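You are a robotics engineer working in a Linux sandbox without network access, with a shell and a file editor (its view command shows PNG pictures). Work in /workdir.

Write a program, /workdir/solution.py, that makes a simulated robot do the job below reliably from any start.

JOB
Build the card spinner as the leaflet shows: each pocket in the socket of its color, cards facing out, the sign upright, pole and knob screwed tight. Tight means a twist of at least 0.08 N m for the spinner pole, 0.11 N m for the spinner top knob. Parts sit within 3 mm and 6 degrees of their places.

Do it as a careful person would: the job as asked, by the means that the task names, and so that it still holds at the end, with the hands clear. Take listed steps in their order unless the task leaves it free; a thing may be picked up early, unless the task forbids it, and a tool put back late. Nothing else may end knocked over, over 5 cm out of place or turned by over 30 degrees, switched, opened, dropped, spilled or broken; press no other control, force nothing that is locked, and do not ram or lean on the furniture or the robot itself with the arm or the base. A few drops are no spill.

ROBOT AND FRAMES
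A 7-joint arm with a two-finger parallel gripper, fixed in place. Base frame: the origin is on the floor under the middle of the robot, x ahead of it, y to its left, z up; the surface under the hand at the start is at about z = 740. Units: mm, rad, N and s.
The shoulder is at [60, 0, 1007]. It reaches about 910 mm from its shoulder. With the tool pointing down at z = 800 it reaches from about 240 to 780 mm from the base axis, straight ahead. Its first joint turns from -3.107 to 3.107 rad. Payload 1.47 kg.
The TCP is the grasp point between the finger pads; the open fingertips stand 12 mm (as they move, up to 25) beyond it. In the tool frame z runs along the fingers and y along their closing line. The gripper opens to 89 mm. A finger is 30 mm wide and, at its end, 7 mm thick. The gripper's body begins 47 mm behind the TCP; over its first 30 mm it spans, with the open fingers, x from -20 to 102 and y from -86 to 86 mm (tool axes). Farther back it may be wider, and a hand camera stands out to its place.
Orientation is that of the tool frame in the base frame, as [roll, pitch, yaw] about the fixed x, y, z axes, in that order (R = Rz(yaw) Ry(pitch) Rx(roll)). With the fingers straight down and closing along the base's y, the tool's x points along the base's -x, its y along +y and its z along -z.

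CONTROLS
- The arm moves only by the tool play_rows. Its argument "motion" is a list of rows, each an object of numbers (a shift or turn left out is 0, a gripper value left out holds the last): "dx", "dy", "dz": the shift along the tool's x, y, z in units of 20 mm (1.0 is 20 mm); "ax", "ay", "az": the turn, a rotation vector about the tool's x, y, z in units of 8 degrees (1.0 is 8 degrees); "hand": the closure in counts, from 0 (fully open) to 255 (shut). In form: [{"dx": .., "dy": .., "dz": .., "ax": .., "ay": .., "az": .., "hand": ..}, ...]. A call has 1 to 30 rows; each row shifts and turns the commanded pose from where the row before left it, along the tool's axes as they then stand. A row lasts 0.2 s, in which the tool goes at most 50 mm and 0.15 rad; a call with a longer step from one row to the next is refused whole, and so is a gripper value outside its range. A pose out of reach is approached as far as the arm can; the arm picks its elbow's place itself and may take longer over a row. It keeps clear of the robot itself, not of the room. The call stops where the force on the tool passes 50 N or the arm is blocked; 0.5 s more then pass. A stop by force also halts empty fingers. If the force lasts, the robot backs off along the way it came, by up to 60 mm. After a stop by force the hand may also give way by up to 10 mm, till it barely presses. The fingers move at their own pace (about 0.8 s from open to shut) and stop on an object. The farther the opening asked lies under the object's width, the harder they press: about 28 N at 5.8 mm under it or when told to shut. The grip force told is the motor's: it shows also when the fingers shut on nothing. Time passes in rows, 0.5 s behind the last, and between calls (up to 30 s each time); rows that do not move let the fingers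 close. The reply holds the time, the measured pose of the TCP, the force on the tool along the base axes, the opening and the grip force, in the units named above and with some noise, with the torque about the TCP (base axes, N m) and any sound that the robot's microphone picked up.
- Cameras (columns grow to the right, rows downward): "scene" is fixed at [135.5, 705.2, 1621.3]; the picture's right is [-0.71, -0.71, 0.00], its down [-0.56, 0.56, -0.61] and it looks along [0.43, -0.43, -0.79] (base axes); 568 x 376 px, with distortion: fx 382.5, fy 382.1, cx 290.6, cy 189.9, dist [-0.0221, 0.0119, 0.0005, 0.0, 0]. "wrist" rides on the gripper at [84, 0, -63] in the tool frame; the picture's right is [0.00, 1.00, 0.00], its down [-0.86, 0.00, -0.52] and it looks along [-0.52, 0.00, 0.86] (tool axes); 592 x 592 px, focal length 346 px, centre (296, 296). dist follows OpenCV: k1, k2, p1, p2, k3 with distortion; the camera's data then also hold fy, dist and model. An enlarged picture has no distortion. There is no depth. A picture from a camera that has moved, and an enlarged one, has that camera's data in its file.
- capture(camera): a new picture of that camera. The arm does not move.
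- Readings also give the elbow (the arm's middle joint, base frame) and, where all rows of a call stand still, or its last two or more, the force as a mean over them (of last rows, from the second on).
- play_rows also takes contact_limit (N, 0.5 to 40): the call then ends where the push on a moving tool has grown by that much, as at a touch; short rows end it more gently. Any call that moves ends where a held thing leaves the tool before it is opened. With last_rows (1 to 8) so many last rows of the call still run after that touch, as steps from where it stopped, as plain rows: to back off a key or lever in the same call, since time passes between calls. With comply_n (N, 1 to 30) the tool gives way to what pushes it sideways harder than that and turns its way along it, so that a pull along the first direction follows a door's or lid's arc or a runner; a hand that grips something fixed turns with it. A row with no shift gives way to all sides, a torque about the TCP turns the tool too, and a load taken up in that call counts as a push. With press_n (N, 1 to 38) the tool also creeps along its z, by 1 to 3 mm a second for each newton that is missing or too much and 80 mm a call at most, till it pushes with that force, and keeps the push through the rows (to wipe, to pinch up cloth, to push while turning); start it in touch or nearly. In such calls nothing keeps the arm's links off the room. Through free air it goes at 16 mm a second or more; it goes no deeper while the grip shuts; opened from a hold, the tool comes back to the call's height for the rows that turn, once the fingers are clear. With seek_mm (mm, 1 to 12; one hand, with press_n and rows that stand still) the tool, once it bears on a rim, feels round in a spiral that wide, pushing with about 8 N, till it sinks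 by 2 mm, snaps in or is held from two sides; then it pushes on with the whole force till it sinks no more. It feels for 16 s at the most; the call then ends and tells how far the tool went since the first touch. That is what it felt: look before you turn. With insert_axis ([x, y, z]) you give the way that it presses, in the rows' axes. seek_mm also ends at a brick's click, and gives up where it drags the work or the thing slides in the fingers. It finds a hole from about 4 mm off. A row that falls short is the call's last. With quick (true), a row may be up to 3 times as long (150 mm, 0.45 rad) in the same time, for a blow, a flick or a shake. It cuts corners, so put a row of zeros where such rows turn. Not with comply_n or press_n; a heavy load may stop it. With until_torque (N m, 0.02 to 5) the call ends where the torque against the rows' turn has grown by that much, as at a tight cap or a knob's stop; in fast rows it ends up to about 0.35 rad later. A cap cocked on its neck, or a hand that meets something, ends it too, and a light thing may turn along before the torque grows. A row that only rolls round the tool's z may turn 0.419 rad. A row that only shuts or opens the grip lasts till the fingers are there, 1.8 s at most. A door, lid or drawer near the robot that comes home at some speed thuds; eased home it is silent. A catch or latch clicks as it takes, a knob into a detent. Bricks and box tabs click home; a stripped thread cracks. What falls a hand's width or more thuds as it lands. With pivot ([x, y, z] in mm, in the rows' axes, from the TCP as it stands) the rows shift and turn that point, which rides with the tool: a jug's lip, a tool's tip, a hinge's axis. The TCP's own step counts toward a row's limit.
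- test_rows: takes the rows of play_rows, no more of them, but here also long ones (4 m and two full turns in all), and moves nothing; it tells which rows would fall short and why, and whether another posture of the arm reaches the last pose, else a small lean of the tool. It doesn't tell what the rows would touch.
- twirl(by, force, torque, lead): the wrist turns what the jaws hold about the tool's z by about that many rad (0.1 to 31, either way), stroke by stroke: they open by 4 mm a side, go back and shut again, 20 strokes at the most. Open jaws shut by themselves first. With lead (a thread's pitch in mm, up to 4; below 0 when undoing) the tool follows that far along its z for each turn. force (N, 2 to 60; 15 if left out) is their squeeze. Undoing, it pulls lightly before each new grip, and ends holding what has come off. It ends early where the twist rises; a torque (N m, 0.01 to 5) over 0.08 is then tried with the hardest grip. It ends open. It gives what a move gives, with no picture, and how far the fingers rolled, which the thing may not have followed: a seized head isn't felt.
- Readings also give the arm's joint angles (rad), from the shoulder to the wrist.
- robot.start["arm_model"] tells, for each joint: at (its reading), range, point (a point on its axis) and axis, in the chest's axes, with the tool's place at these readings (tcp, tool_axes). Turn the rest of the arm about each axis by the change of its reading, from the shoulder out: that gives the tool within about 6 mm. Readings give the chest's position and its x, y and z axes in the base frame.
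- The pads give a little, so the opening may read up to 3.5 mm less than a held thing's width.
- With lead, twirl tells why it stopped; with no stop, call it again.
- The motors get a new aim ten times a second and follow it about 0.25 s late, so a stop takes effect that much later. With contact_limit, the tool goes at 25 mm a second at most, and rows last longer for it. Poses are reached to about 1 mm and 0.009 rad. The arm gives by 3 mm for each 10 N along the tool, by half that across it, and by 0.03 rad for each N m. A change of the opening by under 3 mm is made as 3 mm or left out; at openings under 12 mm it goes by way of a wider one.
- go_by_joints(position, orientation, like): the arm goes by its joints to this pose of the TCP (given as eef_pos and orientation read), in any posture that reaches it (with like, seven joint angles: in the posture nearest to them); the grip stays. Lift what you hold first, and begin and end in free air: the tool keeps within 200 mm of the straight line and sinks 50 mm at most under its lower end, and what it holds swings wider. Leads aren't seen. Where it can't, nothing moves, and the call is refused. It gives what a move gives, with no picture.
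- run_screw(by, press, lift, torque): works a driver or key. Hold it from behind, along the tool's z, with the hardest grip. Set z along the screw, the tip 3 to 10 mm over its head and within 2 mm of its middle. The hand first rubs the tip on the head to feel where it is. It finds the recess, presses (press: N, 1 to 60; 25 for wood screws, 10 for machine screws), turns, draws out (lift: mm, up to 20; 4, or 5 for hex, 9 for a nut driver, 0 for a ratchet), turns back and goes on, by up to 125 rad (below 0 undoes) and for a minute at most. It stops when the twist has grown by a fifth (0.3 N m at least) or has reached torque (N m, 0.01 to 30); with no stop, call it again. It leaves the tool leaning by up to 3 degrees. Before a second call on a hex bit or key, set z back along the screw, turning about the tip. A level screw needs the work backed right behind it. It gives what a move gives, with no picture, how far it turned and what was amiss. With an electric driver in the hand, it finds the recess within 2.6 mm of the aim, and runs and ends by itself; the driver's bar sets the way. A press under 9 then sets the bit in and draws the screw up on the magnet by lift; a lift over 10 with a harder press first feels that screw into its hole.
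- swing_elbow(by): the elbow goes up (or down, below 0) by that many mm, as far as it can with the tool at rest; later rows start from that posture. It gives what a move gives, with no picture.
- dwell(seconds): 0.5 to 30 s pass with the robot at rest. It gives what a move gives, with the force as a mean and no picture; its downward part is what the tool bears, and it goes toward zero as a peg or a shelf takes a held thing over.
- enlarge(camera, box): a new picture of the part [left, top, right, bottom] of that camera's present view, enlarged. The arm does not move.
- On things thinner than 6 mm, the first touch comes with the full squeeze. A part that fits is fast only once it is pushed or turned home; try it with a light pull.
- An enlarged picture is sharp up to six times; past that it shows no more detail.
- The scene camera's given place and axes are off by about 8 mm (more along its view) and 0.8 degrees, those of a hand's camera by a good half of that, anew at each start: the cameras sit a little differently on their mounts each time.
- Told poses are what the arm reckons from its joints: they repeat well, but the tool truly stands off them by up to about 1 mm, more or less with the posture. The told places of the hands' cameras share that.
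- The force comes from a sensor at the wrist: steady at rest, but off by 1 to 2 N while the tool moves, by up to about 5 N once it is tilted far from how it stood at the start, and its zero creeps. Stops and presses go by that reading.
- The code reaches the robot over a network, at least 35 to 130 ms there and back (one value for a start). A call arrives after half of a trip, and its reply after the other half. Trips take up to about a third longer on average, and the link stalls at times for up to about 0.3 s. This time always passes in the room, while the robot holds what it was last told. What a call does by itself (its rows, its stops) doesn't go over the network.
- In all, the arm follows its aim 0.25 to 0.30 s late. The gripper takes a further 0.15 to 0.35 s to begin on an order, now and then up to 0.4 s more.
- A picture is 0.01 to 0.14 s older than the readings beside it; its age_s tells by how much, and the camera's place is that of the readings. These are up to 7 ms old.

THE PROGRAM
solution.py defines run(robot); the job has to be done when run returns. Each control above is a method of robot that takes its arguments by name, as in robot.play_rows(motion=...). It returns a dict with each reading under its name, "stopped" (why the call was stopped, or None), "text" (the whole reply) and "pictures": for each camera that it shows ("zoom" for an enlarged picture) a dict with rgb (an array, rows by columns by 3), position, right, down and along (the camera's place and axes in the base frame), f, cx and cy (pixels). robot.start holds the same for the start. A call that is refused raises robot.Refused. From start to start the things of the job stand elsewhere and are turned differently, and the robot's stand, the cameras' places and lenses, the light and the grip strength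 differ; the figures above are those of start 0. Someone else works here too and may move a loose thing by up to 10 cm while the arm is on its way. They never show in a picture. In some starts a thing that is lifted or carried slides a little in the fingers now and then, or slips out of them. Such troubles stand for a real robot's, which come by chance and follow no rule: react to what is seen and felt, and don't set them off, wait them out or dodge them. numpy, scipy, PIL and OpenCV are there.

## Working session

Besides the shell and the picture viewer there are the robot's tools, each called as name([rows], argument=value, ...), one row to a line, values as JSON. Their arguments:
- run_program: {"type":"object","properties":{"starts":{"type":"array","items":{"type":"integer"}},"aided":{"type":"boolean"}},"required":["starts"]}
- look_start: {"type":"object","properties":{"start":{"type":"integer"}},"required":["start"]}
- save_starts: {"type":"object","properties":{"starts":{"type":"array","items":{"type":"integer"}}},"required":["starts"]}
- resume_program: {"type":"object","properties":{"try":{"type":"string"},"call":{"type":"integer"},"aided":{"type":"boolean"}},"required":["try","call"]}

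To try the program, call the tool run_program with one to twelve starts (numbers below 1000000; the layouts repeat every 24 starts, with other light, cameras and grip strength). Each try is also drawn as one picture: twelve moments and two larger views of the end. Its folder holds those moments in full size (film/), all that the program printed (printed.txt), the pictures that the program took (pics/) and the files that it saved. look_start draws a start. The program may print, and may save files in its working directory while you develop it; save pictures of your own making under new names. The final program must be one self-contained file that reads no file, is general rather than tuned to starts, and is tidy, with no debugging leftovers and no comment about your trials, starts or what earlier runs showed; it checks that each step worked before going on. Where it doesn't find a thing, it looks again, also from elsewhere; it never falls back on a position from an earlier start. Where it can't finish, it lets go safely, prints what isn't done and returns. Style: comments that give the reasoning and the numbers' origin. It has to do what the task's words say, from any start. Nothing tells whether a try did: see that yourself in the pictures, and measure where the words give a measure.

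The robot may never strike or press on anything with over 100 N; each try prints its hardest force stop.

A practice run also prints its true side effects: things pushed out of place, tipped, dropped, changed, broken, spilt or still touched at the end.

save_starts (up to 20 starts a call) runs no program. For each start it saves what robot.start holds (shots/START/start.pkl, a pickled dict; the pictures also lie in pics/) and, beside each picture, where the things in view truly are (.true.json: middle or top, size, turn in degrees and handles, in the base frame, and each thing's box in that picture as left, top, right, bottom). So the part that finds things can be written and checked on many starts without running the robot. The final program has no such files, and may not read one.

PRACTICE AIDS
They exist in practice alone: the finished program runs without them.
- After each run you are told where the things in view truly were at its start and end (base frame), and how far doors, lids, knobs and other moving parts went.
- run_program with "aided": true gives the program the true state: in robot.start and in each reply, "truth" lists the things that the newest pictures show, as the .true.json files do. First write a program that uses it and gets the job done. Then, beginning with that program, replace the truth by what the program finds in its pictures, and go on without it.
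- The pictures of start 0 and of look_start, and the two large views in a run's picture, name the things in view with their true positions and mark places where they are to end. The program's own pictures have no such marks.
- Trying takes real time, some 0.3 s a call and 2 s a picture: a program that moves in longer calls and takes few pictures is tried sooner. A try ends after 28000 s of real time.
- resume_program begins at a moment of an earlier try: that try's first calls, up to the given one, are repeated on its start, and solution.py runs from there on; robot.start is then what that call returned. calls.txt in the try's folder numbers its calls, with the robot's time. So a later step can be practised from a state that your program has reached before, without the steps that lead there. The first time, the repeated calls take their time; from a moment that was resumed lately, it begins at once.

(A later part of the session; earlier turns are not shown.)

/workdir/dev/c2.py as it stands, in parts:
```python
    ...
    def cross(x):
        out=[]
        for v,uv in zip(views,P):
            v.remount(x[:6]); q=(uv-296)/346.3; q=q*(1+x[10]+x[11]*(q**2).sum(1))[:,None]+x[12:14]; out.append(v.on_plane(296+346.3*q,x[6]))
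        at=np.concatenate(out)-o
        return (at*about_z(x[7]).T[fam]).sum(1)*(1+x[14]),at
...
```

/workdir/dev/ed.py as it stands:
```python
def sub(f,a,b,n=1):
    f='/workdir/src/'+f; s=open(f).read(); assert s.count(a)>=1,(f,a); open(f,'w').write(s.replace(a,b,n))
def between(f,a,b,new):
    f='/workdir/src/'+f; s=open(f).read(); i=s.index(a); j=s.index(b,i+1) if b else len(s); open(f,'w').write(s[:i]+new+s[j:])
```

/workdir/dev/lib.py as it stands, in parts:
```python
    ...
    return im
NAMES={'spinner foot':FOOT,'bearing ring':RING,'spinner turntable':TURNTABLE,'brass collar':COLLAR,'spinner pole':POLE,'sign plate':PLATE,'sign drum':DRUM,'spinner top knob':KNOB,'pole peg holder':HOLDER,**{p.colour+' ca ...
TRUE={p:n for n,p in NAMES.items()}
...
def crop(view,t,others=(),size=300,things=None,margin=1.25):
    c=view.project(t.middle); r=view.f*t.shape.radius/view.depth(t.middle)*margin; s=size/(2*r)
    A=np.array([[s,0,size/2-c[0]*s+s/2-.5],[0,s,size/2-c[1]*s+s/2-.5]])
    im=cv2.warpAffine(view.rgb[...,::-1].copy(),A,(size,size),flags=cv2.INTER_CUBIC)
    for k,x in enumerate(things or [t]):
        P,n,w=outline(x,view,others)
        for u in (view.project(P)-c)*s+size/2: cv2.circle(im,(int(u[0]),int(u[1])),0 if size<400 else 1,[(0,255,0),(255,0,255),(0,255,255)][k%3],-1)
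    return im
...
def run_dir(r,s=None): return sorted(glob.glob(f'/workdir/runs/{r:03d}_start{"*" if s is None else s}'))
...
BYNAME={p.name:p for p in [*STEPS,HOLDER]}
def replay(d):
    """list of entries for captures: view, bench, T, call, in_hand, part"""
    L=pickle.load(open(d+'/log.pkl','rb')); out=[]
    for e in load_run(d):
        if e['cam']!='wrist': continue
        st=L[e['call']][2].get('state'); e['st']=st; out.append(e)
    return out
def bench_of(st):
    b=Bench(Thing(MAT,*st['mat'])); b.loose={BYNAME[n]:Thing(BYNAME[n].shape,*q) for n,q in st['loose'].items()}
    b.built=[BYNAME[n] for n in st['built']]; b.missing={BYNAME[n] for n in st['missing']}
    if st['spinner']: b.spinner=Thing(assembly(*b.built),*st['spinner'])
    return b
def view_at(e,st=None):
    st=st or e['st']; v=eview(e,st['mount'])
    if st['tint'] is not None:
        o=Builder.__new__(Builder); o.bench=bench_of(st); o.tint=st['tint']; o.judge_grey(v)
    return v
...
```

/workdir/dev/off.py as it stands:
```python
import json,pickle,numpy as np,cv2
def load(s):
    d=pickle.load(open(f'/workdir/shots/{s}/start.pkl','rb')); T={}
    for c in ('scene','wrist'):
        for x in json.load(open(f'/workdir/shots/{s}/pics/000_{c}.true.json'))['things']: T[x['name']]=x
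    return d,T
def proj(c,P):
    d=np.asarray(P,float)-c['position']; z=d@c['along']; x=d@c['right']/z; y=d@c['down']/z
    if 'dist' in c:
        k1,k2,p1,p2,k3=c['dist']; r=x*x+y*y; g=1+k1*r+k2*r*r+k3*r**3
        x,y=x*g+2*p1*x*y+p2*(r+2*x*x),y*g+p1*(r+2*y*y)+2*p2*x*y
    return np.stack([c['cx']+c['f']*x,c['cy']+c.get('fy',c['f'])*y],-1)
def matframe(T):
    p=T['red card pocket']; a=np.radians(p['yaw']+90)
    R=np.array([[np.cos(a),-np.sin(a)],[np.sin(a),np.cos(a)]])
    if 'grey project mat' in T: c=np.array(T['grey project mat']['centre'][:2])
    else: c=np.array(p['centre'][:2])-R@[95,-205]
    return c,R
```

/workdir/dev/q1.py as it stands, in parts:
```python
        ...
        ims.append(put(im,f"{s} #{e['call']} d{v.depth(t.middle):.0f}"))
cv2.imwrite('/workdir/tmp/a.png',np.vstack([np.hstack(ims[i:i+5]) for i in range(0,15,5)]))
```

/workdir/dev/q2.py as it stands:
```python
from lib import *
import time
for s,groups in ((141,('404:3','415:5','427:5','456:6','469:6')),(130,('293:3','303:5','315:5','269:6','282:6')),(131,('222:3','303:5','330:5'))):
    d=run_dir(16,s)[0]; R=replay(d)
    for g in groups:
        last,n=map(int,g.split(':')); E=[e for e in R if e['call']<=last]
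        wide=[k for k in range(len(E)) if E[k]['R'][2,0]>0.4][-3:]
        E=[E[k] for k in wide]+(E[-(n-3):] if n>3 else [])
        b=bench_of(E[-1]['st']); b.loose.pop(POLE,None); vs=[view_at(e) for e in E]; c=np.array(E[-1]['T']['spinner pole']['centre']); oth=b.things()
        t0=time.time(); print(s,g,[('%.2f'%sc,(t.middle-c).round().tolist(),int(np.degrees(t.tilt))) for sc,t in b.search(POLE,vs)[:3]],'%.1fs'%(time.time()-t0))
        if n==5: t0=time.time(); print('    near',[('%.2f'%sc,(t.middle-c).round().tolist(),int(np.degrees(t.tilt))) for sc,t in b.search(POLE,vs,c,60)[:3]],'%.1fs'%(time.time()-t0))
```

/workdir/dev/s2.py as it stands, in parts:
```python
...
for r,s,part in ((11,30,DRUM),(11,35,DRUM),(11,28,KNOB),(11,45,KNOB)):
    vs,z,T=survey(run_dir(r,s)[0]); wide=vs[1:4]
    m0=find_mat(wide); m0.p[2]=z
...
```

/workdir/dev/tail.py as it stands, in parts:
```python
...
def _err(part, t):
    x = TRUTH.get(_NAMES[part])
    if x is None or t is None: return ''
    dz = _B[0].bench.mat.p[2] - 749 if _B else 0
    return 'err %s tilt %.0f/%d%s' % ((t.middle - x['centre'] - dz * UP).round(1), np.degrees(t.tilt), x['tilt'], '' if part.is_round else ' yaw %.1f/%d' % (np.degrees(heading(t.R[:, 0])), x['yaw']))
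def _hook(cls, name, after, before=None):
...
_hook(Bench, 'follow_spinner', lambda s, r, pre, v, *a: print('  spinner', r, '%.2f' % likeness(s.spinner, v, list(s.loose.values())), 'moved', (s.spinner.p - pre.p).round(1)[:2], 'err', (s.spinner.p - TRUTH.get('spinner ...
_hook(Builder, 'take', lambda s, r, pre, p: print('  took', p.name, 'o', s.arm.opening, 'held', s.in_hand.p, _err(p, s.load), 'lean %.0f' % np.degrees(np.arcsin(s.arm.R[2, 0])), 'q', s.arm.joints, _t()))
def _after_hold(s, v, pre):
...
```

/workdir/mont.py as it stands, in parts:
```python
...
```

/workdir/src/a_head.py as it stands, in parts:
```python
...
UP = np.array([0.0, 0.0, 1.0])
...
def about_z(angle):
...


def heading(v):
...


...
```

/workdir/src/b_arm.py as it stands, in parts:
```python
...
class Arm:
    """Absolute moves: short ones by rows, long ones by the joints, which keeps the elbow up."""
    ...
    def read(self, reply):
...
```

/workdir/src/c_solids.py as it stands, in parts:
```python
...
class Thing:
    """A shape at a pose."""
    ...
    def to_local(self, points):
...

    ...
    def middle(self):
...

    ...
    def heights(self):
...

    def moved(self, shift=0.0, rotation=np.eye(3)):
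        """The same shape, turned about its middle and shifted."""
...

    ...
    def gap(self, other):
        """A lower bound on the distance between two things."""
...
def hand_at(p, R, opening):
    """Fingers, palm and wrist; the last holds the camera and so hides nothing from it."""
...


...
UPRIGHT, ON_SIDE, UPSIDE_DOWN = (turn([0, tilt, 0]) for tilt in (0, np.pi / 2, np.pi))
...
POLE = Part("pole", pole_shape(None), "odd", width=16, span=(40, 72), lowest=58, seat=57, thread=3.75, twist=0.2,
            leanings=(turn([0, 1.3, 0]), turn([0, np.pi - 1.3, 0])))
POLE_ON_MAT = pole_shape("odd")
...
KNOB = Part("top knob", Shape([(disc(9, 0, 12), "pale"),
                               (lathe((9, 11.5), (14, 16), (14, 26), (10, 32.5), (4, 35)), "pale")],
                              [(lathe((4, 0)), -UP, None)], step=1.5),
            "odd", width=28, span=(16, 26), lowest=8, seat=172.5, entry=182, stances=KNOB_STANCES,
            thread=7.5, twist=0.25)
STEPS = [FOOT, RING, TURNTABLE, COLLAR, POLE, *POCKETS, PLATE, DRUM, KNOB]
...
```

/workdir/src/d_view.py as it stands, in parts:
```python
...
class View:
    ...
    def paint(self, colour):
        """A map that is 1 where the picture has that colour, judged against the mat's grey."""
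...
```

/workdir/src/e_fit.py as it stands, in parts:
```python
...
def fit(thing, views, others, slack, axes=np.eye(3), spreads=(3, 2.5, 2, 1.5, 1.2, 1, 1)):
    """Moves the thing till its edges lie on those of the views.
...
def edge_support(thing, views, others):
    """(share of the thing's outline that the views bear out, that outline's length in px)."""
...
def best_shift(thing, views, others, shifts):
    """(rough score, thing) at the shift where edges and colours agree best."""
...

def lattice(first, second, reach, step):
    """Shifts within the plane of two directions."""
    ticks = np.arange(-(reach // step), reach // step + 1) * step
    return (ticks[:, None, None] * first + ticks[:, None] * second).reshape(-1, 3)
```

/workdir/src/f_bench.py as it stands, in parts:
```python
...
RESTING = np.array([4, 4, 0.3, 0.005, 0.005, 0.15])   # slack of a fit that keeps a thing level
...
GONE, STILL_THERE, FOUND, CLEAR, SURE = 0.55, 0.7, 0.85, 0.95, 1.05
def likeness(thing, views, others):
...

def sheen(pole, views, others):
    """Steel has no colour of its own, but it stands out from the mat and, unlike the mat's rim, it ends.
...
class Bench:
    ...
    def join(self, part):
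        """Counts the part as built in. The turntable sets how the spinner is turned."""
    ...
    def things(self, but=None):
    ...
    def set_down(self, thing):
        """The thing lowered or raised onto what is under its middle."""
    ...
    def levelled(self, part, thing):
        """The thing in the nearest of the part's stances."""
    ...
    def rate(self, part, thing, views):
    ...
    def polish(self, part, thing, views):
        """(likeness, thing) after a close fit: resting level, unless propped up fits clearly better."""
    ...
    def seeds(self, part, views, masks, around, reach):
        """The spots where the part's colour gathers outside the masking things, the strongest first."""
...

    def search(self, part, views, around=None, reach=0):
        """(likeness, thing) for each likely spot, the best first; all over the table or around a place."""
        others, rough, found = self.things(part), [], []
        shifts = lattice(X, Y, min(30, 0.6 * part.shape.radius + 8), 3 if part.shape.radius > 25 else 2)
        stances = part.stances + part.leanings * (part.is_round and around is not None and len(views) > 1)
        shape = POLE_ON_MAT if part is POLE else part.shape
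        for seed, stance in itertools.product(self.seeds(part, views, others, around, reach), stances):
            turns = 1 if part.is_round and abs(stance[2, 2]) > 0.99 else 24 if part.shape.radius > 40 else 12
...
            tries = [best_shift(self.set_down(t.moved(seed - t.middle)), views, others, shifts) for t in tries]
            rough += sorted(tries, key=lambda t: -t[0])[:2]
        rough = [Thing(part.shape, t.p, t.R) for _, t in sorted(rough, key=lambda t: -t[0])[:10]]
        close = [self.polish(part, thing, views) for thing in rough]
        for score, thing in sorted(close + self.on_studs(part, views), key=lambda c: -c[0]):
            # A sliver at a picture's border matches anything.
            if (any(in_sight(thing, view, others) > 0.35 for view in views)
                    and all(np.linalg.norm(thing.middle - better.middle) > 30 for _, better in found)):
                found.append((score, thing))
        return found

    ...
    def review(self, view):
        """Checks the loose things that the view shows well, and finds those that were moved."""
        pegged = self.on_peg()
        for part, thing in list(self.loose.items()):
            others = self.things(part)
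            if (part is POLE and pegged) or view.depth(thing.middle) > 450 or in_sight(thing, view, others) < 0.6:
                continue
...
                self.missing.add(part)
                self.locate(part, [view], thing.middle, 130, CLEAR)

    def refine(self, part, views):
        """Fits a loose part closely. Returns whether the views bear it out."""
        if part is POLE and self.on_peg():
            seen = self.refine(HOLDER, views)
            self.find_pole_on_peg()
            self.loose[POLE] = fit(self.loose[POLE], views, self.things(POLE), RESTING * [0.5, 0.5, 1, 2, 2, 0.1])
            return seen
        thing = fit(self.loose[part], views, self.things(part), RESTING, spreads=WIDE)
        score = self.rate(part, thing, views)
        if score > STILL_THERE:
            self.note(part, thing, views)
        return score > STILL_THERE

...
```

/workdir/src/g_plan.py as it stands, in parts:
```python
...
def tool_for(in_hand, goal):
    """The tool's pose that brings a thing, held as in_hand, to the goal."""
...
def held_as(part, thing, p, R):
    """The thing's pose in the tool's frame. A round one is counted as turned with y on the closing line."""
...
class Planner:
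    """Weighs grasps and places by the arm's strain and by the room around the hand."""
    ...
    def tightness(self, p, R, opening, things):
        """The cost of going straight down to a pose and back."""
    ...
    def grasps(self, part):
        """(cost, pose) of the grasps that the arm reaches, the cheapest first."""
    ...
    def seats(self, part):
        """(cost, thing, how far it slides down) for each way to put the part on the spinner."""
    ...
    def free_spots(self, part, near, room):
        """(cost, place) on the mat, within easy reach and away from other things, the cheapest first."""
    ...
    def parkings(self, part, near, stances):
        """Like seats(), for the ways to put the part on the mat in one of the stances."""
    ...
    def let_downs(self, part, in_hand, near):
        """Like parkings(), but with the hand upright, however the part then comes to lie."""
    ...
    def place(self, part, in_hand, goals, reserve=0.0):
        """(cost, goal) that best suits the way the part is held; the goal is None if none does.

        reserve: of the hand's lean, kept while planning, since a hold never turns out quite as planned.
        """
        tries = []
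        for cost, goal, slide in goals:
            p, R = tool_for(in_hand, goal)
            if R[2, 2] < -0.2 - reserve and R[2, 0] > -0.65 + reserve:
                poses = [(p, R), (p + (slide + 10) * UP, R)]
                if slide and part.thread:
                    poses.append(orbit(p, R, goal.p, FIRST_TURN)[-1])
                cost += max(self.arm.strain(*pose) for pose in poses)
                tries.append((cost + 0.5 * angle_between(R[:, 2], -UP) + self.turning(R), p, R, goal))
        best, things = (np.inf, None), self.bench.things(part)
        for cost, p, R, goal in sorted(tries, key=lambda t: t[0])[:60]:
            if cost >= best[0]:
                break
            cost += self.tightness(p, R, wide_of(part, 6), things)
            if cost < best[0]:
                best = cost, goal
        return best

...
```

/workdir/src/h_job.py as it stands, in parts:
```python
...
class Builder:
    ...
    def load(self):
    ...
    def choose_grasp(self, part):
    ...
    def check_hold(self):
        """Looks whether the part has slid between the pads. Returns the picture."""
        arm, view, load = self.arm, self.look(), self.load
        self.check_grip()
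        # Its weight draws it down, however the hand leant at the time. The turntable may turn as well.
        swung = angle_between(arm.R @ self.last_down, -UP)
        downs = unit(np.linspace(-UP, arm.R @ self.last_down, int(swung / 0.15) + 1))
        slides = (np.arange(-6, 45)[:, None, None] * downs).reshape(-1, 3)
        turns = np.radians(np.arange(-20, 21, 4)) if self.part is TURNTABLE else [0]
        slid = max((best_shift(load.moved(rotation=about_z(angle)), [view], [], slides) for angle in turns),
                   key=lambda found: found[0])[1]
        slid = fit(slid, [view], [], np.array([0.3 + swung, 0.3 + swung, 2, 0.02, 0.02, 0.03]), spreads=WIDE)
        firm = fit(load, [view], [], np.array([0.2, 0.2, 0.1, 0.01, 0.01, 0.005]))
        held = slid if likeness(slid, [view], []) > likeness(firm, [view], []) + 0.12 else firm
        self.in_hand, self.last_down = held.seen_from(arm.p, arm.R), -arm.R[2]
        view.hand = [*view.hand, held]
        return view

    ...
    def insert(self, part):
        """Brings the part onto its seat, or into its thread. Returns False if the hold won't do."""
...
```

```bash
cd /workdir && sed -n 90,104p runs/017_start130/out.txt | cut -c1-200; cat > dev/q6.py <<'EOF'
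from lib import *
d=run_dir(int(sys.argv[1]),int(sys.argv[2]))[0]; L=pickle.load(open(d+'/log.pkl','rb'))
for i in range(int(sys.argv[3]),int(sys.argv[4])):
    n,k,e=L[i]; t=e.get('truth',[]); t=t['things'] if isinstance(t,dict) else t
    x=[(x['centre'],x['tilt'],x['yaw']) for x in t if x['name']==TRUE[BYNAME[sys.argv[5]]]]
    if 'eef_pos' in e: print(i,n,e['time'],np.array(e['eef_pos']).round(),np.array(e['orientation']).round(2),e['contact_force'],e['opening'],x)
    else: print(i,n,x)
EOF
python3 dev/q6.py 17 130 234 256 "top knob"
```

```text
  screw True err [-1.2  0.4 -0.5] tilt 0/0 #234 t440
  spinner True 1.27 moved [ 0.2 -0.1] err [-1.5  0.7] yaw 159.2/159.0 #237 t442
  seated True 1.06 len 371 off [ 0.1  -0.17 -0.  ]
  confirmed pole err [-1.5  0.7 -0.5] tilt 0/0 #237 t442
== yellow pocket #237 t442 cpu 52
  refine yellow pocket True 1.20 err [-1.   0.5 -0.2] tilt 0/0 yaw -89.9/-90 #243 t452
  refine yellow pocket True 1.20 err [-0.8  0.6  0.1] tilt 0/0 yaw -89.9/-90 #246 t454
  lower left -0.5 drift [0.2 0.4] F [-0.6  0.1  0.3]  #248 t459
  took yellow pocket o 68.0 held [ 6.59 -0.32 73.86] err [-0.4  1.2 -0.1] tilt 0/0 yaw -90.0/-90 lean -5 q [ 0.13  0.43  0.02  1.94 -0.03  0.69 -2.97] #252 t462
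      TRUTH moved spinner top knob [450.0, 66.0, 763.0] -> [360.0, 28.0, 708.0] yaw -14.0 tilt 146
      #259 play_rows [575.5, 81.1, 924.2] F [-0.1, -0.3, 0.0] o 84.0 ['heard: thud']
      TRUTH moved spinner top knob [360.0, 28.0, 708.0] -> [166.0, 32.0, 60.0] yaw 149.0 tilt 90
      #260 play_rows [575.4, 81.1, 924.1] F [-0.2, -0.2, 0.0] o 84.0 ['heard: thud']
  DROPPED yellow pocket #262 t478
yellow pocket: it slipped out of the fingers
234 twirl 439.9 [625. 254. 887.] [-3.14  0.02 -0.34] [-0.2, -0.1, -0.1] 24.8 [([450.0, 66.0, 763.0], 90, 152.0)]
235 play_rows 441.5 [624. 254. 981.] [-3.14  0.02 -0.34] [-0.1, 0.4, -0.3] 24.8 [([450.0, 66.0, 763.0], 90, 152.0)]
236 play_rows 442.4 [625. 254. 981.] [-3.14  0.02 -0.34] [0.0, 0.4, 0.1] 24.8 [([450.0, 66.0, 763.0], 90, 152.0)]
237 capture [([450.0, 66.0, 763.0], 90, 152.0)]
238 play_rows 444.3 [624. 254. 981.] [-3.14  0.02 -0.34] [-0.2, 0.3, 0.1] 84.5 [([450.0, 66.0, 763.0], 90, 152.0)]
239 go_by_joints 446.8 [630. 196. 988.] [ 3.14 -0.02  0.82] [-0.5, 0.0, 0.2] 84.5 [([450.0, 66.0, 763.0], 90, 152.0)]
240 go_by_joints 449.0 [627. 137. 992.] [3.09 0.01 1.98] [-0.1, 0.2, -0.1] 84.5 [([450.0, 66.0, 763.0], 90, 152.0)]
241 go_by_joints 451.2 [616.  80. 993.] [3.14 0.08 3.14] [-0.5, -0.1, 0.0] 84.5 [([450.0, 66.0, 763.0], 90, 152.0)]
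242 play_rows 452.0 [616.  80. 993.] [3.14 0.08 3.14] [-0.4, 0.1, 0.1] 84.5 [([450.0, 66.0, 763.0], 90, 152.0)]
243 capture [([450.0, 66.0, 763.0], 90, 152.0)]
244 play_rows 453.7 [616.  81. 898.] [3.14 0.09 3.14] [0.0, -0.3, 0.3] 84.5 [([450.0, 66.0, 763.0], 90, 152.0)]
245 play_rows 454.5 [616.  81. 898.] [3.14 0.09 3.14] [-0.2, 0.1, 0.2] 84.5 [([450.0, 66.0, 763.0], 90, 152.0)]
246 capture [([450.0, 66.0, 763.0], 90, 152.0)]
247 play_rows 456.3 [616.  81. 859.] [3.14 0.09 3.14] [-0.3, 0.1, 0.4] 84.5 [([450.0, 66.0, 763.0], 90, 152.0)]
248 play_rows 458.7 [617.  81. 823.] [3.14 0.09 3.14] [-0.6, 0.1, 0.3] 84.5 [([450.0, 66.0, 763.0], 90, 152.0)]
249 play_rows 460.5 [617.  81. 823.] [3.14 0.09 3.14] [-0.6, 0.0, 0.3] 68.0 [([450.0, 66.0, 763.0], 90, 152.0)]
250 play_rows 461.3 [617.  81. 823.] [3.14 0.09 3.14] [-0.6, -0.2, 0.4] 68.0 [([450.0, 66.0, 763.0], 90, 152.0)]
251 play_rows 462.1 [617.  81. 823.] [3.14 0.09 3.14] [-0.6, 0.0, 0.4] 68.0 [([450.0, 66.0, 763.0], 90, 152.0)]
252 capture [([450.0, 66.0, 763.0], 90, 152.0)]
253 play_rows 464.0 [617.  81. 933.] [ 3.14  0.09 -3.14] [-0.1, 0.2, -0.5] 68.0 [([450.0, 66.0, 763.0], 90, 152.0)]
254 play_rows 465.1 [616.  81. 955.] [ 3.14  0.09 -3.14] [-0.2, 0.0, -0.5] 68.0 [([450.0, 66.0, 763.0], 90, 152.0)]
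255 go_by_joints 467.4 [607.  74. 943.] [-3.01 -0.12  1.67] [-0.3, -0.1, -0.4] 68.0 [([450.0, 66.0, 763.0], 90, 152.0)]
```

```bash
cd /workdir && python3 dev/q6.py 17 130 255 262 "top knob"; cat > dev/q7.py <<'EOF'
from lib import *
d=run_dir(17,130)[0]; L=pickle.load(open(d+'/log.pkl','rb'))
class Rb: start=L[0][2]
arm=Arm(Rb); R=replay(d); e=[e for e in R if e['call']<=252][-1]; b=bench_of(e['st']); pl=Planner(arm,b)
for i in range(254,259):
    arm.read(L[i][2]); H=hand_at(arm.p,arm.R,68); print(i,[round(h.gap(b.loose[KNOB])) for h in H],[round(h.heights[0]) for h in H],L[i][2]['elbow'])
EOF
python3 dev/q7.py; ls runs/017_start130/ runs/017_start130/film
```

```text
255 go_by_joints 467.4 [607.  74. 943.] [-3.01 -0.12  1.67] [-0.3, -0.1, -0.4] 68.0 [([450.0, 66.0, 763.0], 90, 152.0)]
256 go_by_joints 469.7 [593.  78. 943.] [-2.81  0.28  0.32] [-0.1, -0.3, -0.5] 68.0 [([450.0, 66.0, 763.0], 90, 152.0)]
257 go_by_joints 472.0 [575.  81. 955.] [ 2.77  0.59 -1.22] [0.0, -0.2, -0.6] 68.0 [([450.0, 66.0, 763.0], 90, 152.0)]
258 play_rows 472.9 [576.  81. 924.] [ 2.77  0.59 -1.22] [-0.1, -0.3, -0.9] 68.0 [([450.0, 66.0, 763.0], 90, 152.0)]
259 play_rows 474.1 [576.  81. 924.] [ 2.77  0.59 -1.22] [-0.1, -0.3, 0.0] 84.0 [([360.0, 28.0, 708.0], 146, -14.0)]
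260 play_rows 475.3 [575.  81. 924.] [ 2.77  0.59 -1.22] [-0.2, -0.2, 0.0] 84.0 [([166.0, 32.0, 60.0], 90, 149.0)]
261 play_rows 477.2 [576.  81. 925.] [ 2.77  0.59 -1.22] [-0.2, -0.2, 0.2] 0.0 [([166.0, 32.0, 60.0], 90, 149.0)]
254 [164, 233, 208] [934, 1000, 987] [182.1, 16.0, 1278.0]
255 [153, 225, 223] [917, 981, 989] [222.9, 15.0, 1255.9]
256 [147, 221, 228] [908, 967, 945] [259.1, 5.9, 1229.1]
257 [146, 220, 215] [919, 967, 921] [289.0, -5.0, 1196.9]
258 [121, 195, 191] [888, 936, 890] [291.1, -3.8, 1195.0]
runs/017_start130/:
calls.txt
film
film.png
log.pkl
out.txt
pics
printed.txt
solution.py

runs/017_start130/film:
00_0s.png
01_37s.png
02_97s.png
03_141s.png
04_197s.png
05_351s.png
06_548s.png
07_837s.png
08_979s.png
09_1143s.png
10_1405s.png
11_1574s.png
```

```bash
cd /workdir && cat > dev/q8.py <<'EOF'
from lib import *
d=run_dir(17,132)[0]; R=replay(d); ims=[]
E=[e for e in R if 192<e['call']<=213]+[e for e in R if e['call'] in (267,270)]
st=[e for e in R if e['call']==270][0]['st']; b=bench_of(st); t=b.loose[POLE]; c=np.array(E[-1]['T']['spinner pole']['centre']); print(c,t.middle,t.R[:,2])
tt=t.moved((c-t.middle)*[1,1,0])
for e in E:
    v=view_at(e); im=crop(v,tt,size=370,things=[tt],margin=1.1); ims.append(im)
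    side=np.cross(UP,t.R[:,2])
    print(e['call'],np.array([edge_support(tt.moved(k*side),[v],b.things(POLE))[0] for k in range(-6,7)]),'sheen %.2f'%sheen(tt,[v],b.things(POLE)))
v=view_at(E[-1]); v.rgb=(v.paint('odd')[...,None]*np.ones(3)*255).astype(np.uint8); ims.append(crop(v,tt,size=370,margin=1.1))
cv2.imwrite('/workdir/tmp/a.png',np.vstack([np.hstack(ims[:4]),np.hstack(ims[4:8])]))
EOF
python3 dev/q8.py
```

```text
[418. 368. 757.] [419.5  372.94 757.91] [-1.    0.05 -0.  ]
197 [0. 0. 0. 0. 0. 0. 0. 0. 0. 0. 0. 0. 0.] sheen 0.00
200 [0.4  0.37 0.36 0.33 0.34 0.4  0.47 0.45 0.44 0.48 0.5  0.44 0.39] sheen 0.42
203 [0.42 0.62 0.57 0.47 0.34 0.35 0.33 0.41 0.36 0.37 0.44 0.51 0.39] sheen 0.43
207 [0.4  0.44 0.43 0.45 0.47 0.32 0.25 0.27 0.3  0.32 0.4  0.39 0.29] sheen 0.51
213 [0.42 0.46 0.45 0.33 0.33 0.4  0.4  0.39 0.36 0.39 0.44 0.41 0.29] sheen 0.31
267 [0.37 0.5  0.39 0.31 0.35 0.38 0.29 0.33 0.42 0.38 0.35 0.35 0.28] sheen 0.30
270 [0.38 0.42 0.39 0.36 0.3  0.3  0.24 0.37 0.39 0.33 0.37 0.32 0.23] sheen 0.12
```

View /workdir/tmp/a.png

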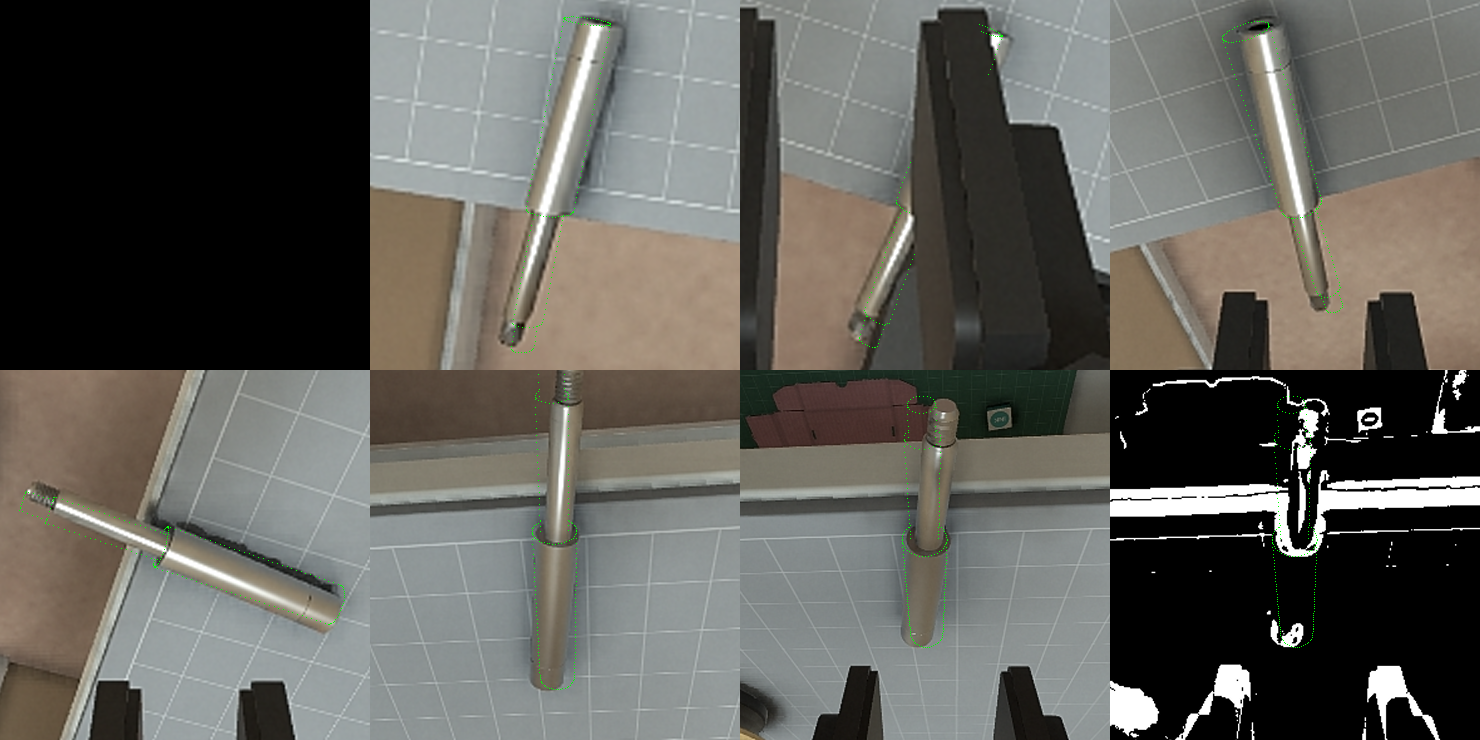

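```bash
cd /workdir && python3 - <<'EOF'
import sys; sys.path.insert(0,'dev')
from ed import *
sub('f_bench.py','if part in self.missing or self.rate(part, fit(thing, [view], others, RESTING), [view]) < GONE:','if part in self.missing or likeness(fit(thing, [view], others, RESTING), [view], others) < GONE:')
sub('f_bench.py','        score = self.rate(part, thing, views)\n','        score = likeness(thing, views, self.things(part))\n')
between('f_bench.py','    def search(self','        for score, thing in sorted(close','''    def search(self, part, views, around=None, reach=0):
        """(likeness, thing) for each likely spot, the best first; all over the table or around a place."""
        others, rough, found = self.things(part), [], []
        shifts = lattice(X, Y, min(30, 0.6 * part.shape.radius + 8), 3 if part.shape.radius > 25 else 2)
        stances = part.stances + part.leanings * (part.is_round and around is not None and len(views) > 1)
        shape = POLE_ON_MAT if part is POLE else part.shape
        for seed, stance in itertools.product(self.seeds(part, views, others, around, reach), stances):
            turns = 1 if part.is_round and abs(stance[2, 2]) > 0.99 else 24 if part.shape.radius > 40 else 12
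            tries = [Thing(shape, seed, about_z(2 * np.pi * k / turns) @ stance) for k in range(turns)]
            tries = [best_shift(self.set_down(t.moved(seed - t.middle)), views, others, shifts) for t in tries]
            rough += sorted(tries, key=lambda t: -t[0])[:2]
        rough = [thing for _, thing in sorted(rough, key=lambda t: -t[0])[:10]]
        if part is POLE:
            # Half a step of 15 degrees puts its ends 8 off, where a fit would cling to its highlight.
            rough = [best_pose(thing, views, others, np.radians(np.arange(-7.5, 8, 2.5)), lattice(X, Y, 9, 1.5))
                     for thing in rough]
        close = [self.polish(part, Thing(part.shape, thing.p, thing.R), views) for thing in rough]
''')
sub('e_fit.py','def lattice(','''def best_pose(thing, views, others, turns, shifts):
    """Like best_shift(), over turns about the upright as well; returns the thing alone."""
    tries = [best_shift(thing.moved(rotation=about_z(angle)), views, others, shifts) for angle in turns]
    return max(tries, key=lambda t: t[0])[1]


def lattice(''')
sub('h_job.py','''        slid = max((best_shift(load.moved(rotation=about_z(angle)), [view], [], slides) for angle in turns),
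                   key=lambda found: found[0])[1]
''','''        slid = best_pose(load, [view], [], turns, slides)
''')
s=open('dev/q2.py').read()
s=s.replace("for s,groups in ((141,('404:3','415:5','427:5','456:6','469:6')),(130,('293:3','303:5','315:5','269:6','282:6')),(131,('222:3','303:5','330:5'))):","for r,s,groups in ((17,132,('203:3','213:5','225:5','250:6')),(16,141,('404:3','415:5')),(16,130,('293:3','303:5')),(16,131,('222:3','303:5'))):").replace('run_dir(16,s)','run_dir(r,s)')
open('dev/q2.py','w').write(s)
EOF
python3 dev/q2.py; cat dev/t9.py | head -60
```

```text
132 203:3 [('0.84', [1.0, -3.0, 1.0], 89), ('0.75', [222.0, -279.0, 1.0], 89), ('0.67', [440.0, -174.0, -8.0], 89)] 4.2s
132 213:5 [('0.98', [1.0, 0.0, 1.0], 90), ('0.72', [415.0, -170.0, -8.0], 89), ('0.63', [443.0, -342.0, -8.0], 89)] 5.2s
    near [('0.98', [1.0, 0.0, 1.0], 90), ('0.55', [181.0, -208.0, 112.0], 0), ('0.50', [47.0, -15.0, 55.0], 0)] 3.0s
132 225:5 [('0.92', [1.0, -3.0, 1.0], 90), ('0.79', [222.0, -280.0, 1.0], 89), ('0.65', [416.0, -106.0, -8.0], 90)] 6.0s
    near [('0.95', [7.0, -7.0, 1.0], 89), ('0.56', [180.0, -210.0, 114.0], 0), ('0.49', [83.0, -513.0, 67.0], 0)] 2.3s
132 250:6 [('0.94', [1.0, 0.0, 1.0], 90), ('0.79', [205.0, -138.0, 1.0], 90), ('0.72', [417.0, -88.0, -8.0], 89)] 6.6s
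141 404:3 [('1.05', [4.0, 1.0, 0.0], 90), ('0.76', [264.0, 22.0, 0.0], 89), ('0.74', [185.0, 72.0, 0.0], 89)] 3.9s
141 415:5 [('0.96', [3.0, 1.0, 0.0], 90), ('0.76', [264.0, 22.0, 0.0], 89), ('0.62', [244.0, 185.0, 0.0], 90)] 5.0s
    near [('0.96', [4.0, 2.0, 0.0], 90), ('0.56', [30.0, -48.0, 55.0], 0), ('0.54', [253.0, 109.0, 112.0], 0)] 3.8s
130 293:3 [('1.14', [3.0, 0.0, -0.0], 89), ('0.76', [-100.0, -197.0, -9.0], 90), ('0.75', [132.0, 146.0, -0.0], 90)] 4.5s
130 303:5 [('1.11', [3.0, 1.0, -0.0], 90), ('0.77', [-98.0, -197.0, -9.0], 89), ('0.70', [-98.0, 28.0, -9.0], 89)] 7.8s
    near [('1.11', [3.0, 1.0, -0.0], 90), ('0.56', [10.0, -36.0, 54.0], 0), ('0.56', [114.0, 71.0, 112.0], 0)] 4.9s
131 222:3 [('0.84', [-3.0, -1.0, -15.0], 90), ('0.76', [211.0, 2.0, -15.0], 89), ('0.72', [-63.0, 33.0, -15.0], 90)] 5.0s
131 303:5 [('0.85', [-3.0, 2.0, -15.0], 89), ('0.74', [213.0, 1.0, -15.0], 90), ('0.66', [246.0, 127.0, -15.0], 89)] 6.2s
    near [('0.96', [-0.0, -1.0, -1.0], 75), ('0.59', [269.0, 54.0, 96.0], 0), ('0.51', [36.0, -298.0, 51.0], 0)] 4.8s
from lib import *
import time
DB=pickle.load(open('/workdir/tmp/db.pkl','rb'))
X,Y=np.eye(3)[:2]
def lying(*v): return [turn(np.radians(a)) for a in v]
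ST={POLE:(None,[(np.eye(3),1),(turn([0,np.pi/2,0]),24)]),KNOB:('odd',[(turn([0,-np.pi/2,0]),12),(np.eye(3),1),(turn([0,-2.2,0]),12)]),TURNTABLE:('wood',[(np.eye(3),24)]),FOOT:('black',[(np.eye(3),1)]),HOLDER:('wood',[(np.eye(3),24)])}
for sh,c in ((RING,'orange'),(COLLAR,'brass'),(PLATE,'brown'),(DRUM,'pink')): ST[sh]=(c,[(np.eye(3),1),(turn([0,np.pi/2,0]),12)])
for c,sh in POCKETS.items(): ST[sh]=(c,[(np.eye(3),24),(turn([-np.pi/2,0,0]),24),(turn([np.pi/2,0,0]),24)])
def seeds(shape,colour,views,others,c,M,z,n=5):
    xs,ys=np.arange(-235,245,4.),np.arange(-500,500,4.)
    cells=c+np.stack(np.meshgrid(xs,ys,[0],indexing='ij'),-1)[:,:,0]@M.T
    cells[...,2]=z+min(np.ptp(shape.corners,axis=0))/2*(2 if shape in POCKETS.values() else 1)
    votes,seen=np.zeros((2,)+cells.shape[:2])
    for v in views:
        m=np.ones(v.rgb.shape[:2],np.uint8)
        for t in [*others,*v.hand]:
            for corners in t.shape.pieces:
                P=t.to_world(corners[0])
                if (v.depth(P)>5).all(): cv2.fillConvexPoly(m,cv2.convexHull(np.clip(v.project(P),-5e3,5e3).astype(np.int32)),0)
        m=cv2.erode(m,np.ones((5,5))).astype(np.float32)
        uv=v.project(cells); ok=v.shows(cells)*sample(m,uv)
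        votes+=ok*sample(v.paint(colour),uv); seen+=ok
    heat=ndimage.gaussian_filter(votes/np.maximum(seen,1),shape.radius/4/2.2)
    pk=np.argwhere((heat==ndimage.maximum_filter(heat,7))&(heat>.04)); pk=pk[np.argsort(-heat[tuple(pk.T)])][:n]
    return cells[tuple(pk.T)]
def search(shape,views,others,c,M,z):
    colour,stances=ST[shape]; S=seeds(shape,colour,views,others,c,M,z,8 if colour=='odd' else 4); best=(0,None,0,0,0)
    for R,ny in stances:
        for k,s in enumerate(S):
            cand=[]
            for yaw in np.arange(ny)*2*np.pi/ny:
                t=Thing(shape,[0,0,0],about_z(yaw)@R); t=t.moved(s-t.middle); t=t.moved([0,0,z-t.heights[0]])
                cand.append(best_shift(t,views,others,lattice(X,Y,min(30,shape.radius*.6+8),3 if shape.radius>25 else 2)))
            cand.sort(key=lambda c:-c[0])
            for sc,t in cand[:2]:
                t1=fit(t,views,others,np.array([5,5,.3,.003,.003,.2]),spreads=(4,3,2.5,2,1.5,1,1))
                t2=fit(t,views,others,np.array([5,5,5,.2,.2,.2]),spreads=(5,4,3,3,2.5,2,1.5,1,1))
                for tt,pen in ((t1,0),(t2,.07)):
                    e,ln=edge_support(tt,views,others); e*=ln/(ln+20); pt=paint_support(tt,views,others)[0]
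                    ALL.append((round(e+.5*pt-pen,2),tt))
                    if e+.5*pt-pen>best[0]: best=(e+.5*pt-pen,tt,e,pt,k+.5*(pen>0))
    return best
exec(open('/workdir/dev/exp4.py').read().split('def run')[0])
def getviews(d):
    pics,z,a,T=DB[d]; vs=[View(p,hand_at(tp,tR,89)[:2]) for p,tp,tR in pics]
    for v in vs:
        uv,h=grid_lines(v,600); v.grey=np.median(sample(cv2.GaussianBlur(v.log,(0,0),2.5),uv[None,abs(wrap(4*(h-a)))<.3])[0],axis=0)
    return vs,z,T
if __name__=='__main__':
  for d in list(DB)[int(sys.argv[1]):int(sys.argv[2])]:
    vs,z,T=getviews(d); c,M=find_mat(vs[:4]); vs=vs[1:4]; found={}; t0=time.time(); line=[]
    for n in ['spinner foot','spinner turntable']+[k+' card pocket' for k in POCKETS]+['pole peg holder','bearing ring','sign drum','sign plate','brass collar','spinner top knob']:
        ALL=[]
        sc,t,e,pt,k=search(NAMES[n],vs,list(found.values()),c,M,z); found[n]=t; tr=true_thing(T[n],z-749)
        if n=='pole peg holder': found['pole']=Thing(POLE,t.p+[0,0,12])
        err=np.linalg.norm(t.middle-tr.middle); ang=np.degrees(angle_between(t.R[:,2],tr.R[:,2]) if 'pocket' not in n and 'table' not in n else np.linalg.norm(turn_of(t.R@tr.R.T)))
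        far=max([s for s,x in ALL if np.linalg.norm(x.middle-tr.middle)>20],default=0)
        line.append('%s %.2f/%.2f(%.2f) k%s d%.1f a%.0f'%(n.split()[-1 if 'pocket' not in n else 0][:5],e,pt,far,k,err,ang))
    print(d[-2:],'%.0fs'%(time.time()-t0),' | '.join(line),flush=True)
```

```bash
cd /workdir && cat > dev/r1.py <<'EOF'
# planner-only simulation of standing parts up: r1.py runs part stance_index n
from lib import *
import time
def states(runs,part):
    for d in sum([run_dir(int(r)) for r in runs.split(',')],[]):
        L=pickle.load(open(d+'/log.pkl','rb'))
        want=[p.name for p in STEPS[:STEPS.index(part)]]
        for n,k,e in L:
            st=e.get('state')
            if st and st['built']==want and part.name in st['loose']: yield d,L[0][2],st; break
def builder(start,st):
    class Rb: pass
    Rb.start=start; o=Builder.__new__(Builder); o.arm=Arm(Rb); o.bench=bench_of(st); o.planner=Planner(o.arm,o.bench); return o
def simulate(o,part,verbose=False):
    b,pl=o.bench,o.planner; trace=''
    for _ in range(5):
        t=b.loose[part]
        try: p,R=o.choose_grasp(part)
        except Setback: return trace+'X'
        if verbose: print('  grasp',t.middle.round(),'tilt %.0f'%np.degrees(t.tilt),'lean %.0f'%np.degrees(np.arcsin(R[2,0])))
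        o.arm.R=R; held=held_as(part,t,p,R); del b.loose[part]
        if pl.place(part,held,pl.seats(part))[1] and not (part.twist and held.R[2,2]>-2 and False): return trace+'S'
        for tag,goals in (('u',lambda:pl.parkings(part,t.middle,[UPRIGHT])),('l',lambda:pl.parkings(part,t.middle,part.lying)),('d',lambda:pl.let_downs(part,held,t.middle))):
            g=pl.place(part,held,goals())[1]
            if g: break
        else: return trace+'N'
        trace+=tag; b.loose[part]=b.levelled(part,g); o.arm.R=tool_for(held,g)[1]
    return trace+'!'
if __name__=='__main__':
    part=BYNAME[sys.argv[2]]; rng=np.random.default_rng(1); t0=time.time(); n=0
    for d,start,st in states(sys.argv[1],part):
        out=[]
        for k in range(int(sys.argv[4])):
            o=builder(start,st); b=o.bench; home=b.loose[part].middle
            for _ in range(200):
                t=Thing(part.shape,[0,0,0],about_z(rng.uniform(0,6.3))@part.stances[int(sys.argv[3])]); t=b.set_down(t.moved((home+rng.normal(size=3)*60-t.middle)))
                if min(t.gap(x) for x in b.things(part))>2 and (abs(b.mat.to_local(t.middle)[:2])<[215,420]).all(): break
            b.loose[part]=t; out.append(simulate(o,part,len(sys.argv)>5)); n+=1
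        print(d[-8:],' '.join(out),flush=True)
    print('%.1f s each'%((time.time()-t0)/n))
EOF
(python3 dev/r1.py 15,17 "yellow pocket" 2 6 > tmp/r1a.txt &  python3 dev/r1.py 15,17 "blue pocket" 1 6 > tmp/r1b.txt; wait); cat tmp/r1a.txt tmp/r1b.txt
```

```text
start101 lllll! lllll! lllll! lllll! X lllll!
start103 lllll! lllll! lllll! lllll! lllll! lllll!
start107 lllll! lllll! X X lllll! X
start117 lllll! lllll! lllll! lllll! lllll! lllll!
start119 lllll! lllll! lllll! lllll! lllll! lllll!
_start97 lllll! lllll! lllll! lllll! lllll! uS
_start99 X lllll! lllll! lllll! lllll! X
start128 lllll! lllll! lllll! lllll! lllll! lllll!
start130 lllll! X lllll! lllll! lllll! lllll!
start132 lllll! lllll! X X X lllll!
start141 X lllll! lllll! X lllll! lllll!
7.2 s each
start101 S S S lS S S
start103 luS luS luS uS uS luS
start107 S lS S lS lS lS
start117 luS luS uS luS luS uS
start119 lS lS lS lS S S
_start97 luS luS luS luS luS uS
_start99 uS uS uS lllll! luS luS
start130 luS uS uS luS luS luS
start141 lS S lS lS S lS
2.2 s each
```

```bash
cd /workdir && python3 - <<'EOF'
import sys; sys.path.insert(0,'dev')
from ed import *
sub('g_plan.py','if R[2, 2] < -0.2 - reserve and R[2, 0] > -0.65 + reserve:','if R[2, 2] < -0.1 - reserve and R[2, 0] > -0.9 + reserve:')
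EOF
(python3 dev/r1.py 15,17 "yellow pocket" 2 6 > tmp/r1a.txt &  python3 dev/r1.py 15,17 "blue pocket" 1 6 > tmp/r1b.txt; wait); cat tmp/r1a.txt tmp/r1b.txt
```

```text
start101 luS uS uS luS X uS
start103 uS luS luS luS uS luS
start107 luS luS X X luS X
start117 luS uS luS uS uS luS
start119 luS luS luS luS luS luS
_start97 uS uS uS luS luS uS
_start99 X luS luS luS uS X
start128 luS luS luS luS luS luS
start130 lllll! X luS lllll! uS uS
start132 lllll! luS X X X luS
start141 X uS uS X luS luS
2.5 s each
start101 S S S lS S S
start103 luS luS luS uS uS luS
start107 S lS S lS lS lS
start117 luS luS uS luS luS uS
start119 lS S lS lS S S
_start97 luS uS luS luS luS uS
_start99 uS uS uS uS luS luS
start130 uS uS uS uS luS luS
start141 lS S lS lS S lS
1.9 s each
```

```bash
cd /workdir && cat > dev/r2.py <<'EOF'
from r1 import *
part=BYNAME['yellow pocket']
for d,start,st in states('17',part):
    if not d.endswith('132'): continue
    o=builder(start,st); b=o.bench; pl=o.planner; print('spinner',b.spinner.p)
    goals=pl.parkings(part,b.loose[part].middle,[part.stances[2]]); goals.sort(key=lambda g:g[0])
    ups=pl.parkings(part,b.loose[part].middle,[UPRIGHT]); print('spots',[(round(c,1),s[:2].round().tolist()) for c,s in pl.free_spots(part,b.loose[part].middle,part.shape.radius+110)])
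    for c,g,_ in goals[:8]:
        b.loose[part]=g; G=pl.grasps(part)
        info=[]
        for cost,p,R in G:
            lean=np.degrees(np.arcsin(R[2,0]))
            if lean<-18 or lean>45:
                h=held_as(part,g,p,R); info.append((int(lean),round(pl.tightness(p,R,84,b.things(part)),1),round(pl.place(part,h,ups,.17)[0],1),round(pl.place(part,h,ups)[0],1)))
        print(round(c,1),g.middle.round(),int(np.degrees(heading(g.R[:,2]))),[tuple(float(x) for x in i) for i in info])
EOF
python3 dev/r2.py
```

```text
spinner [598.57 158.89 749.92]
spots [(np.float64(1.5), [464.0, 360.0]), (np.float64(2.4), [624.0, 399.0]), (np.float64(2.6), [464.0, 280.0]), (np.float64(2.8), [704.0, 379.0]), (np.float64(2.9), [544.0, 380.0]), (np.float64(3.0), [664.0, 459.0]), (np.float64(3.2), [764.0, 339.0]), (np.float64(3.5), [744.0, 439.0]), (np.float64(3.8), [704.0, 519.0]), (np.float64(4.0), [604.0, 320.0])]
1.5 [464. 360. 758.] 41 [(-21.0, 0.0, inf, 3.2), (-26.0, 0.6, 3.1, 3.1)]
1.5 [464. 360. 758.] 11 [(-21.0, 0.0, inf, 3.2), (-18.0, 0.0, inf, inf), (-26.0, 0.6, 3.1, 3.1), (-23.0, 0.0, inf, inf)]
1.5 [464. 360. 758.] 71 [(-21.0, 0.5, inf, 3.2), (-26.0, 1.6, 3.1, 3.1), (-18.0, 0.0, inf, inf), (-23.0, 0.0, inf, inf)]
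1.6 [464. 360. 758.] -18 [(-18.0, 0.0, inf, inf), (-23.0, 0.0, inf, inf), (-21.0, 0.0, inf, 3.2), (-28.0, 1.0, inf, inf), (-26.0, 0.6, 3.1, 3.1), (46.0, 0.0, inf, 2.5), (48.0, 0.0, inf, inf), (51.0, 0.4, 2.2, 2.2), (63.0, 0.0, inf, inf), (58.0, 0.0, inf, inf), (53.0, 0.0, inf, inf), (56.0, inf, 2.1, 2.1)]
1.6 [464. 360. 758.] 101 [(-18.0, 0.0, inf, inf), (-21.0, 0.5, inf, 3.2), (-23.0, 0.0, inf, inf), (-26.0, 1.5, 3.1, 3.1), (-28.0, 1.0, inf, inf), (48.0, 0.0, inf, inf), (46.0, 0.0, inf, 2.5), (63.0, 0.2, inf, inf), (58.0, 0.0, inf, inf), (53.0, 0.0, inf, inf), (51.0, 0.0, 2.2, 2.2), (56.0, 0.0, 2.1, 2.1)]
1.7 [464. 360. 758.] -48 [(-18.0, 0.0, inf, inf), (-23.0, 0.0, inf, inf), (-28.0, 1.0, inf, inf), (-21.0, 1.2, inf, 3.2), (-26.0, inf, 3.1, 3.1), (63.0, 0.0, inf, inf), (48.0, 0.0, inf, inf), (58.0, 0.0, inf, inf), (53.0, 0.0, inf, inf), (46.0, inf, inf, 2.5), (51.0, inf, 2.2, 2.2), (56.0, inf, 2.1, 2.1), (61.0, inf, 2.0, 2.0)]
1.7 [464. 360. 758.] 131 [(-18.0, 0.0, inf, inf), (-21.0, 0.0, inf, 3.2), (-23.0, 0.0, inf, inf), (-28.0, 1.0, inf, inf), (-26.0, 0.6, 3.1, 3.1), (63.0, inf, inf, inf), (48.0, inf, inf, inf), (58.0, inf, inf, inf), (53.0, inf, inf, inf), (46.0, 0.0, inf, 2.5), (51.0, 0.0, 2.2, 2.2), (56.0, 0.0, 2.1, 2.1), (61.0, 0.0, 2.0, 2.0)]
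1.8 [464. 360. 758.] -78 [(-18.0, 0.0, inf, inf), (-23.0, 0.0, inf, inf), (-28.0, 1.0, inf, inf), (-21.0, 0.4, inf, 3.2), (-26.0, 0.6, 3.1, 3.1), (48.0, 0.0, inf, inf), (58.0, 0.0, inf, inf), (53.0, 0.0, inf, inf), (63.0, 0.0, inf, inf), (46.0, 0.0, inf, 2.5), (51.0, 0.0, 2.2, 2.2), (56.0, 0.0, 2.1, 2.1), (61.0, 1.3, 2.0, 2.0)]
```

```bash
cd /workdir && cat > dev/r2.py <<'EOF'
from r1 import *
part=BYNAME['yellow pocket']; rng=np.random.default_rng(5)
for d,start,st in states('17',part):
    if not d.endswith('132'): continue
    for k in range(12):
        o=builder(start,st); b=o.bench; home=b.loose[part].middle
        for _ in range(200):
            t=Thing(part.shape,[0,0,0],about_z(rng.uniform(0,6.3))@part.stances[2]); t=b.set_down(t.moved((home+rng.normal(size=3)*60-t.middle)))
            if min(t.gap(x) for x in b.things(part))>2 and (abs(b.mat.to_local(t.middle)[:2])<[215,420]).all(): break
        b.loose[part]=t; r=simulate(o,part); g=b.loose.get(part)
        print(r,t.middle.round(),int(np.degrees(heading(t.R[:,2]))),'gap %.0f'%min(t.gap(x) for x in b.things(part)), g and (g.middle.round(),int(np.degrees(heading(g.R[:,2]))),int(np.degrees(g.tilt))))
        if r.endswith('!'):
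            pl=o.planner; ups=pl.parkings(part,g.middle,[UPRIGHT]); info=[]
            for cost,p,R in pl.grasps(part):
                lean=np.degrees(np.arcsin(R[2,0]))
                if lean<-22 or lean>49:
                    h=held_as(part,g,p,R); info.append((int(lean),round(pl.tightness(p,R,84,b.things(part)),1),round(pl.place(part,h,ups,.17)[0],1),round(pl.place(part,h,ups)[0],1)))
            print('    ',[tuple(float(x) for x in i) for i in info])
EOF
python3 dev/r2.py
```

```text
luS [631.  26. 758.] 110 gap 16 None
X [600.  32. 758.] -161 gap 5 (array([600.,  32., 758.]), -161, 96)
X [614.   1. 758.] -152 gap 4 (array([614.,   1., 758.]), -152, 96)
luS [712.  58. 758.] 3 gap 10 None
X [605. -13. 758.] 173 gap 4 (array([605., -13., 758.]), 173, 96)
luS [637.  22. 758.] 16 gap 10 None
luS [518. -33. 758.] 0 gap 24 None
uS [472.  -6. 758.] -112 gap 4 None
luS [454. -40. 758.] 61 gap 12 None
luS [625.  12. 758.] 69 gap 16 None
luS [577.  10. 758.] -107 gap 6 None
luS [702.  74. 758.] 128 gap 8 None
```

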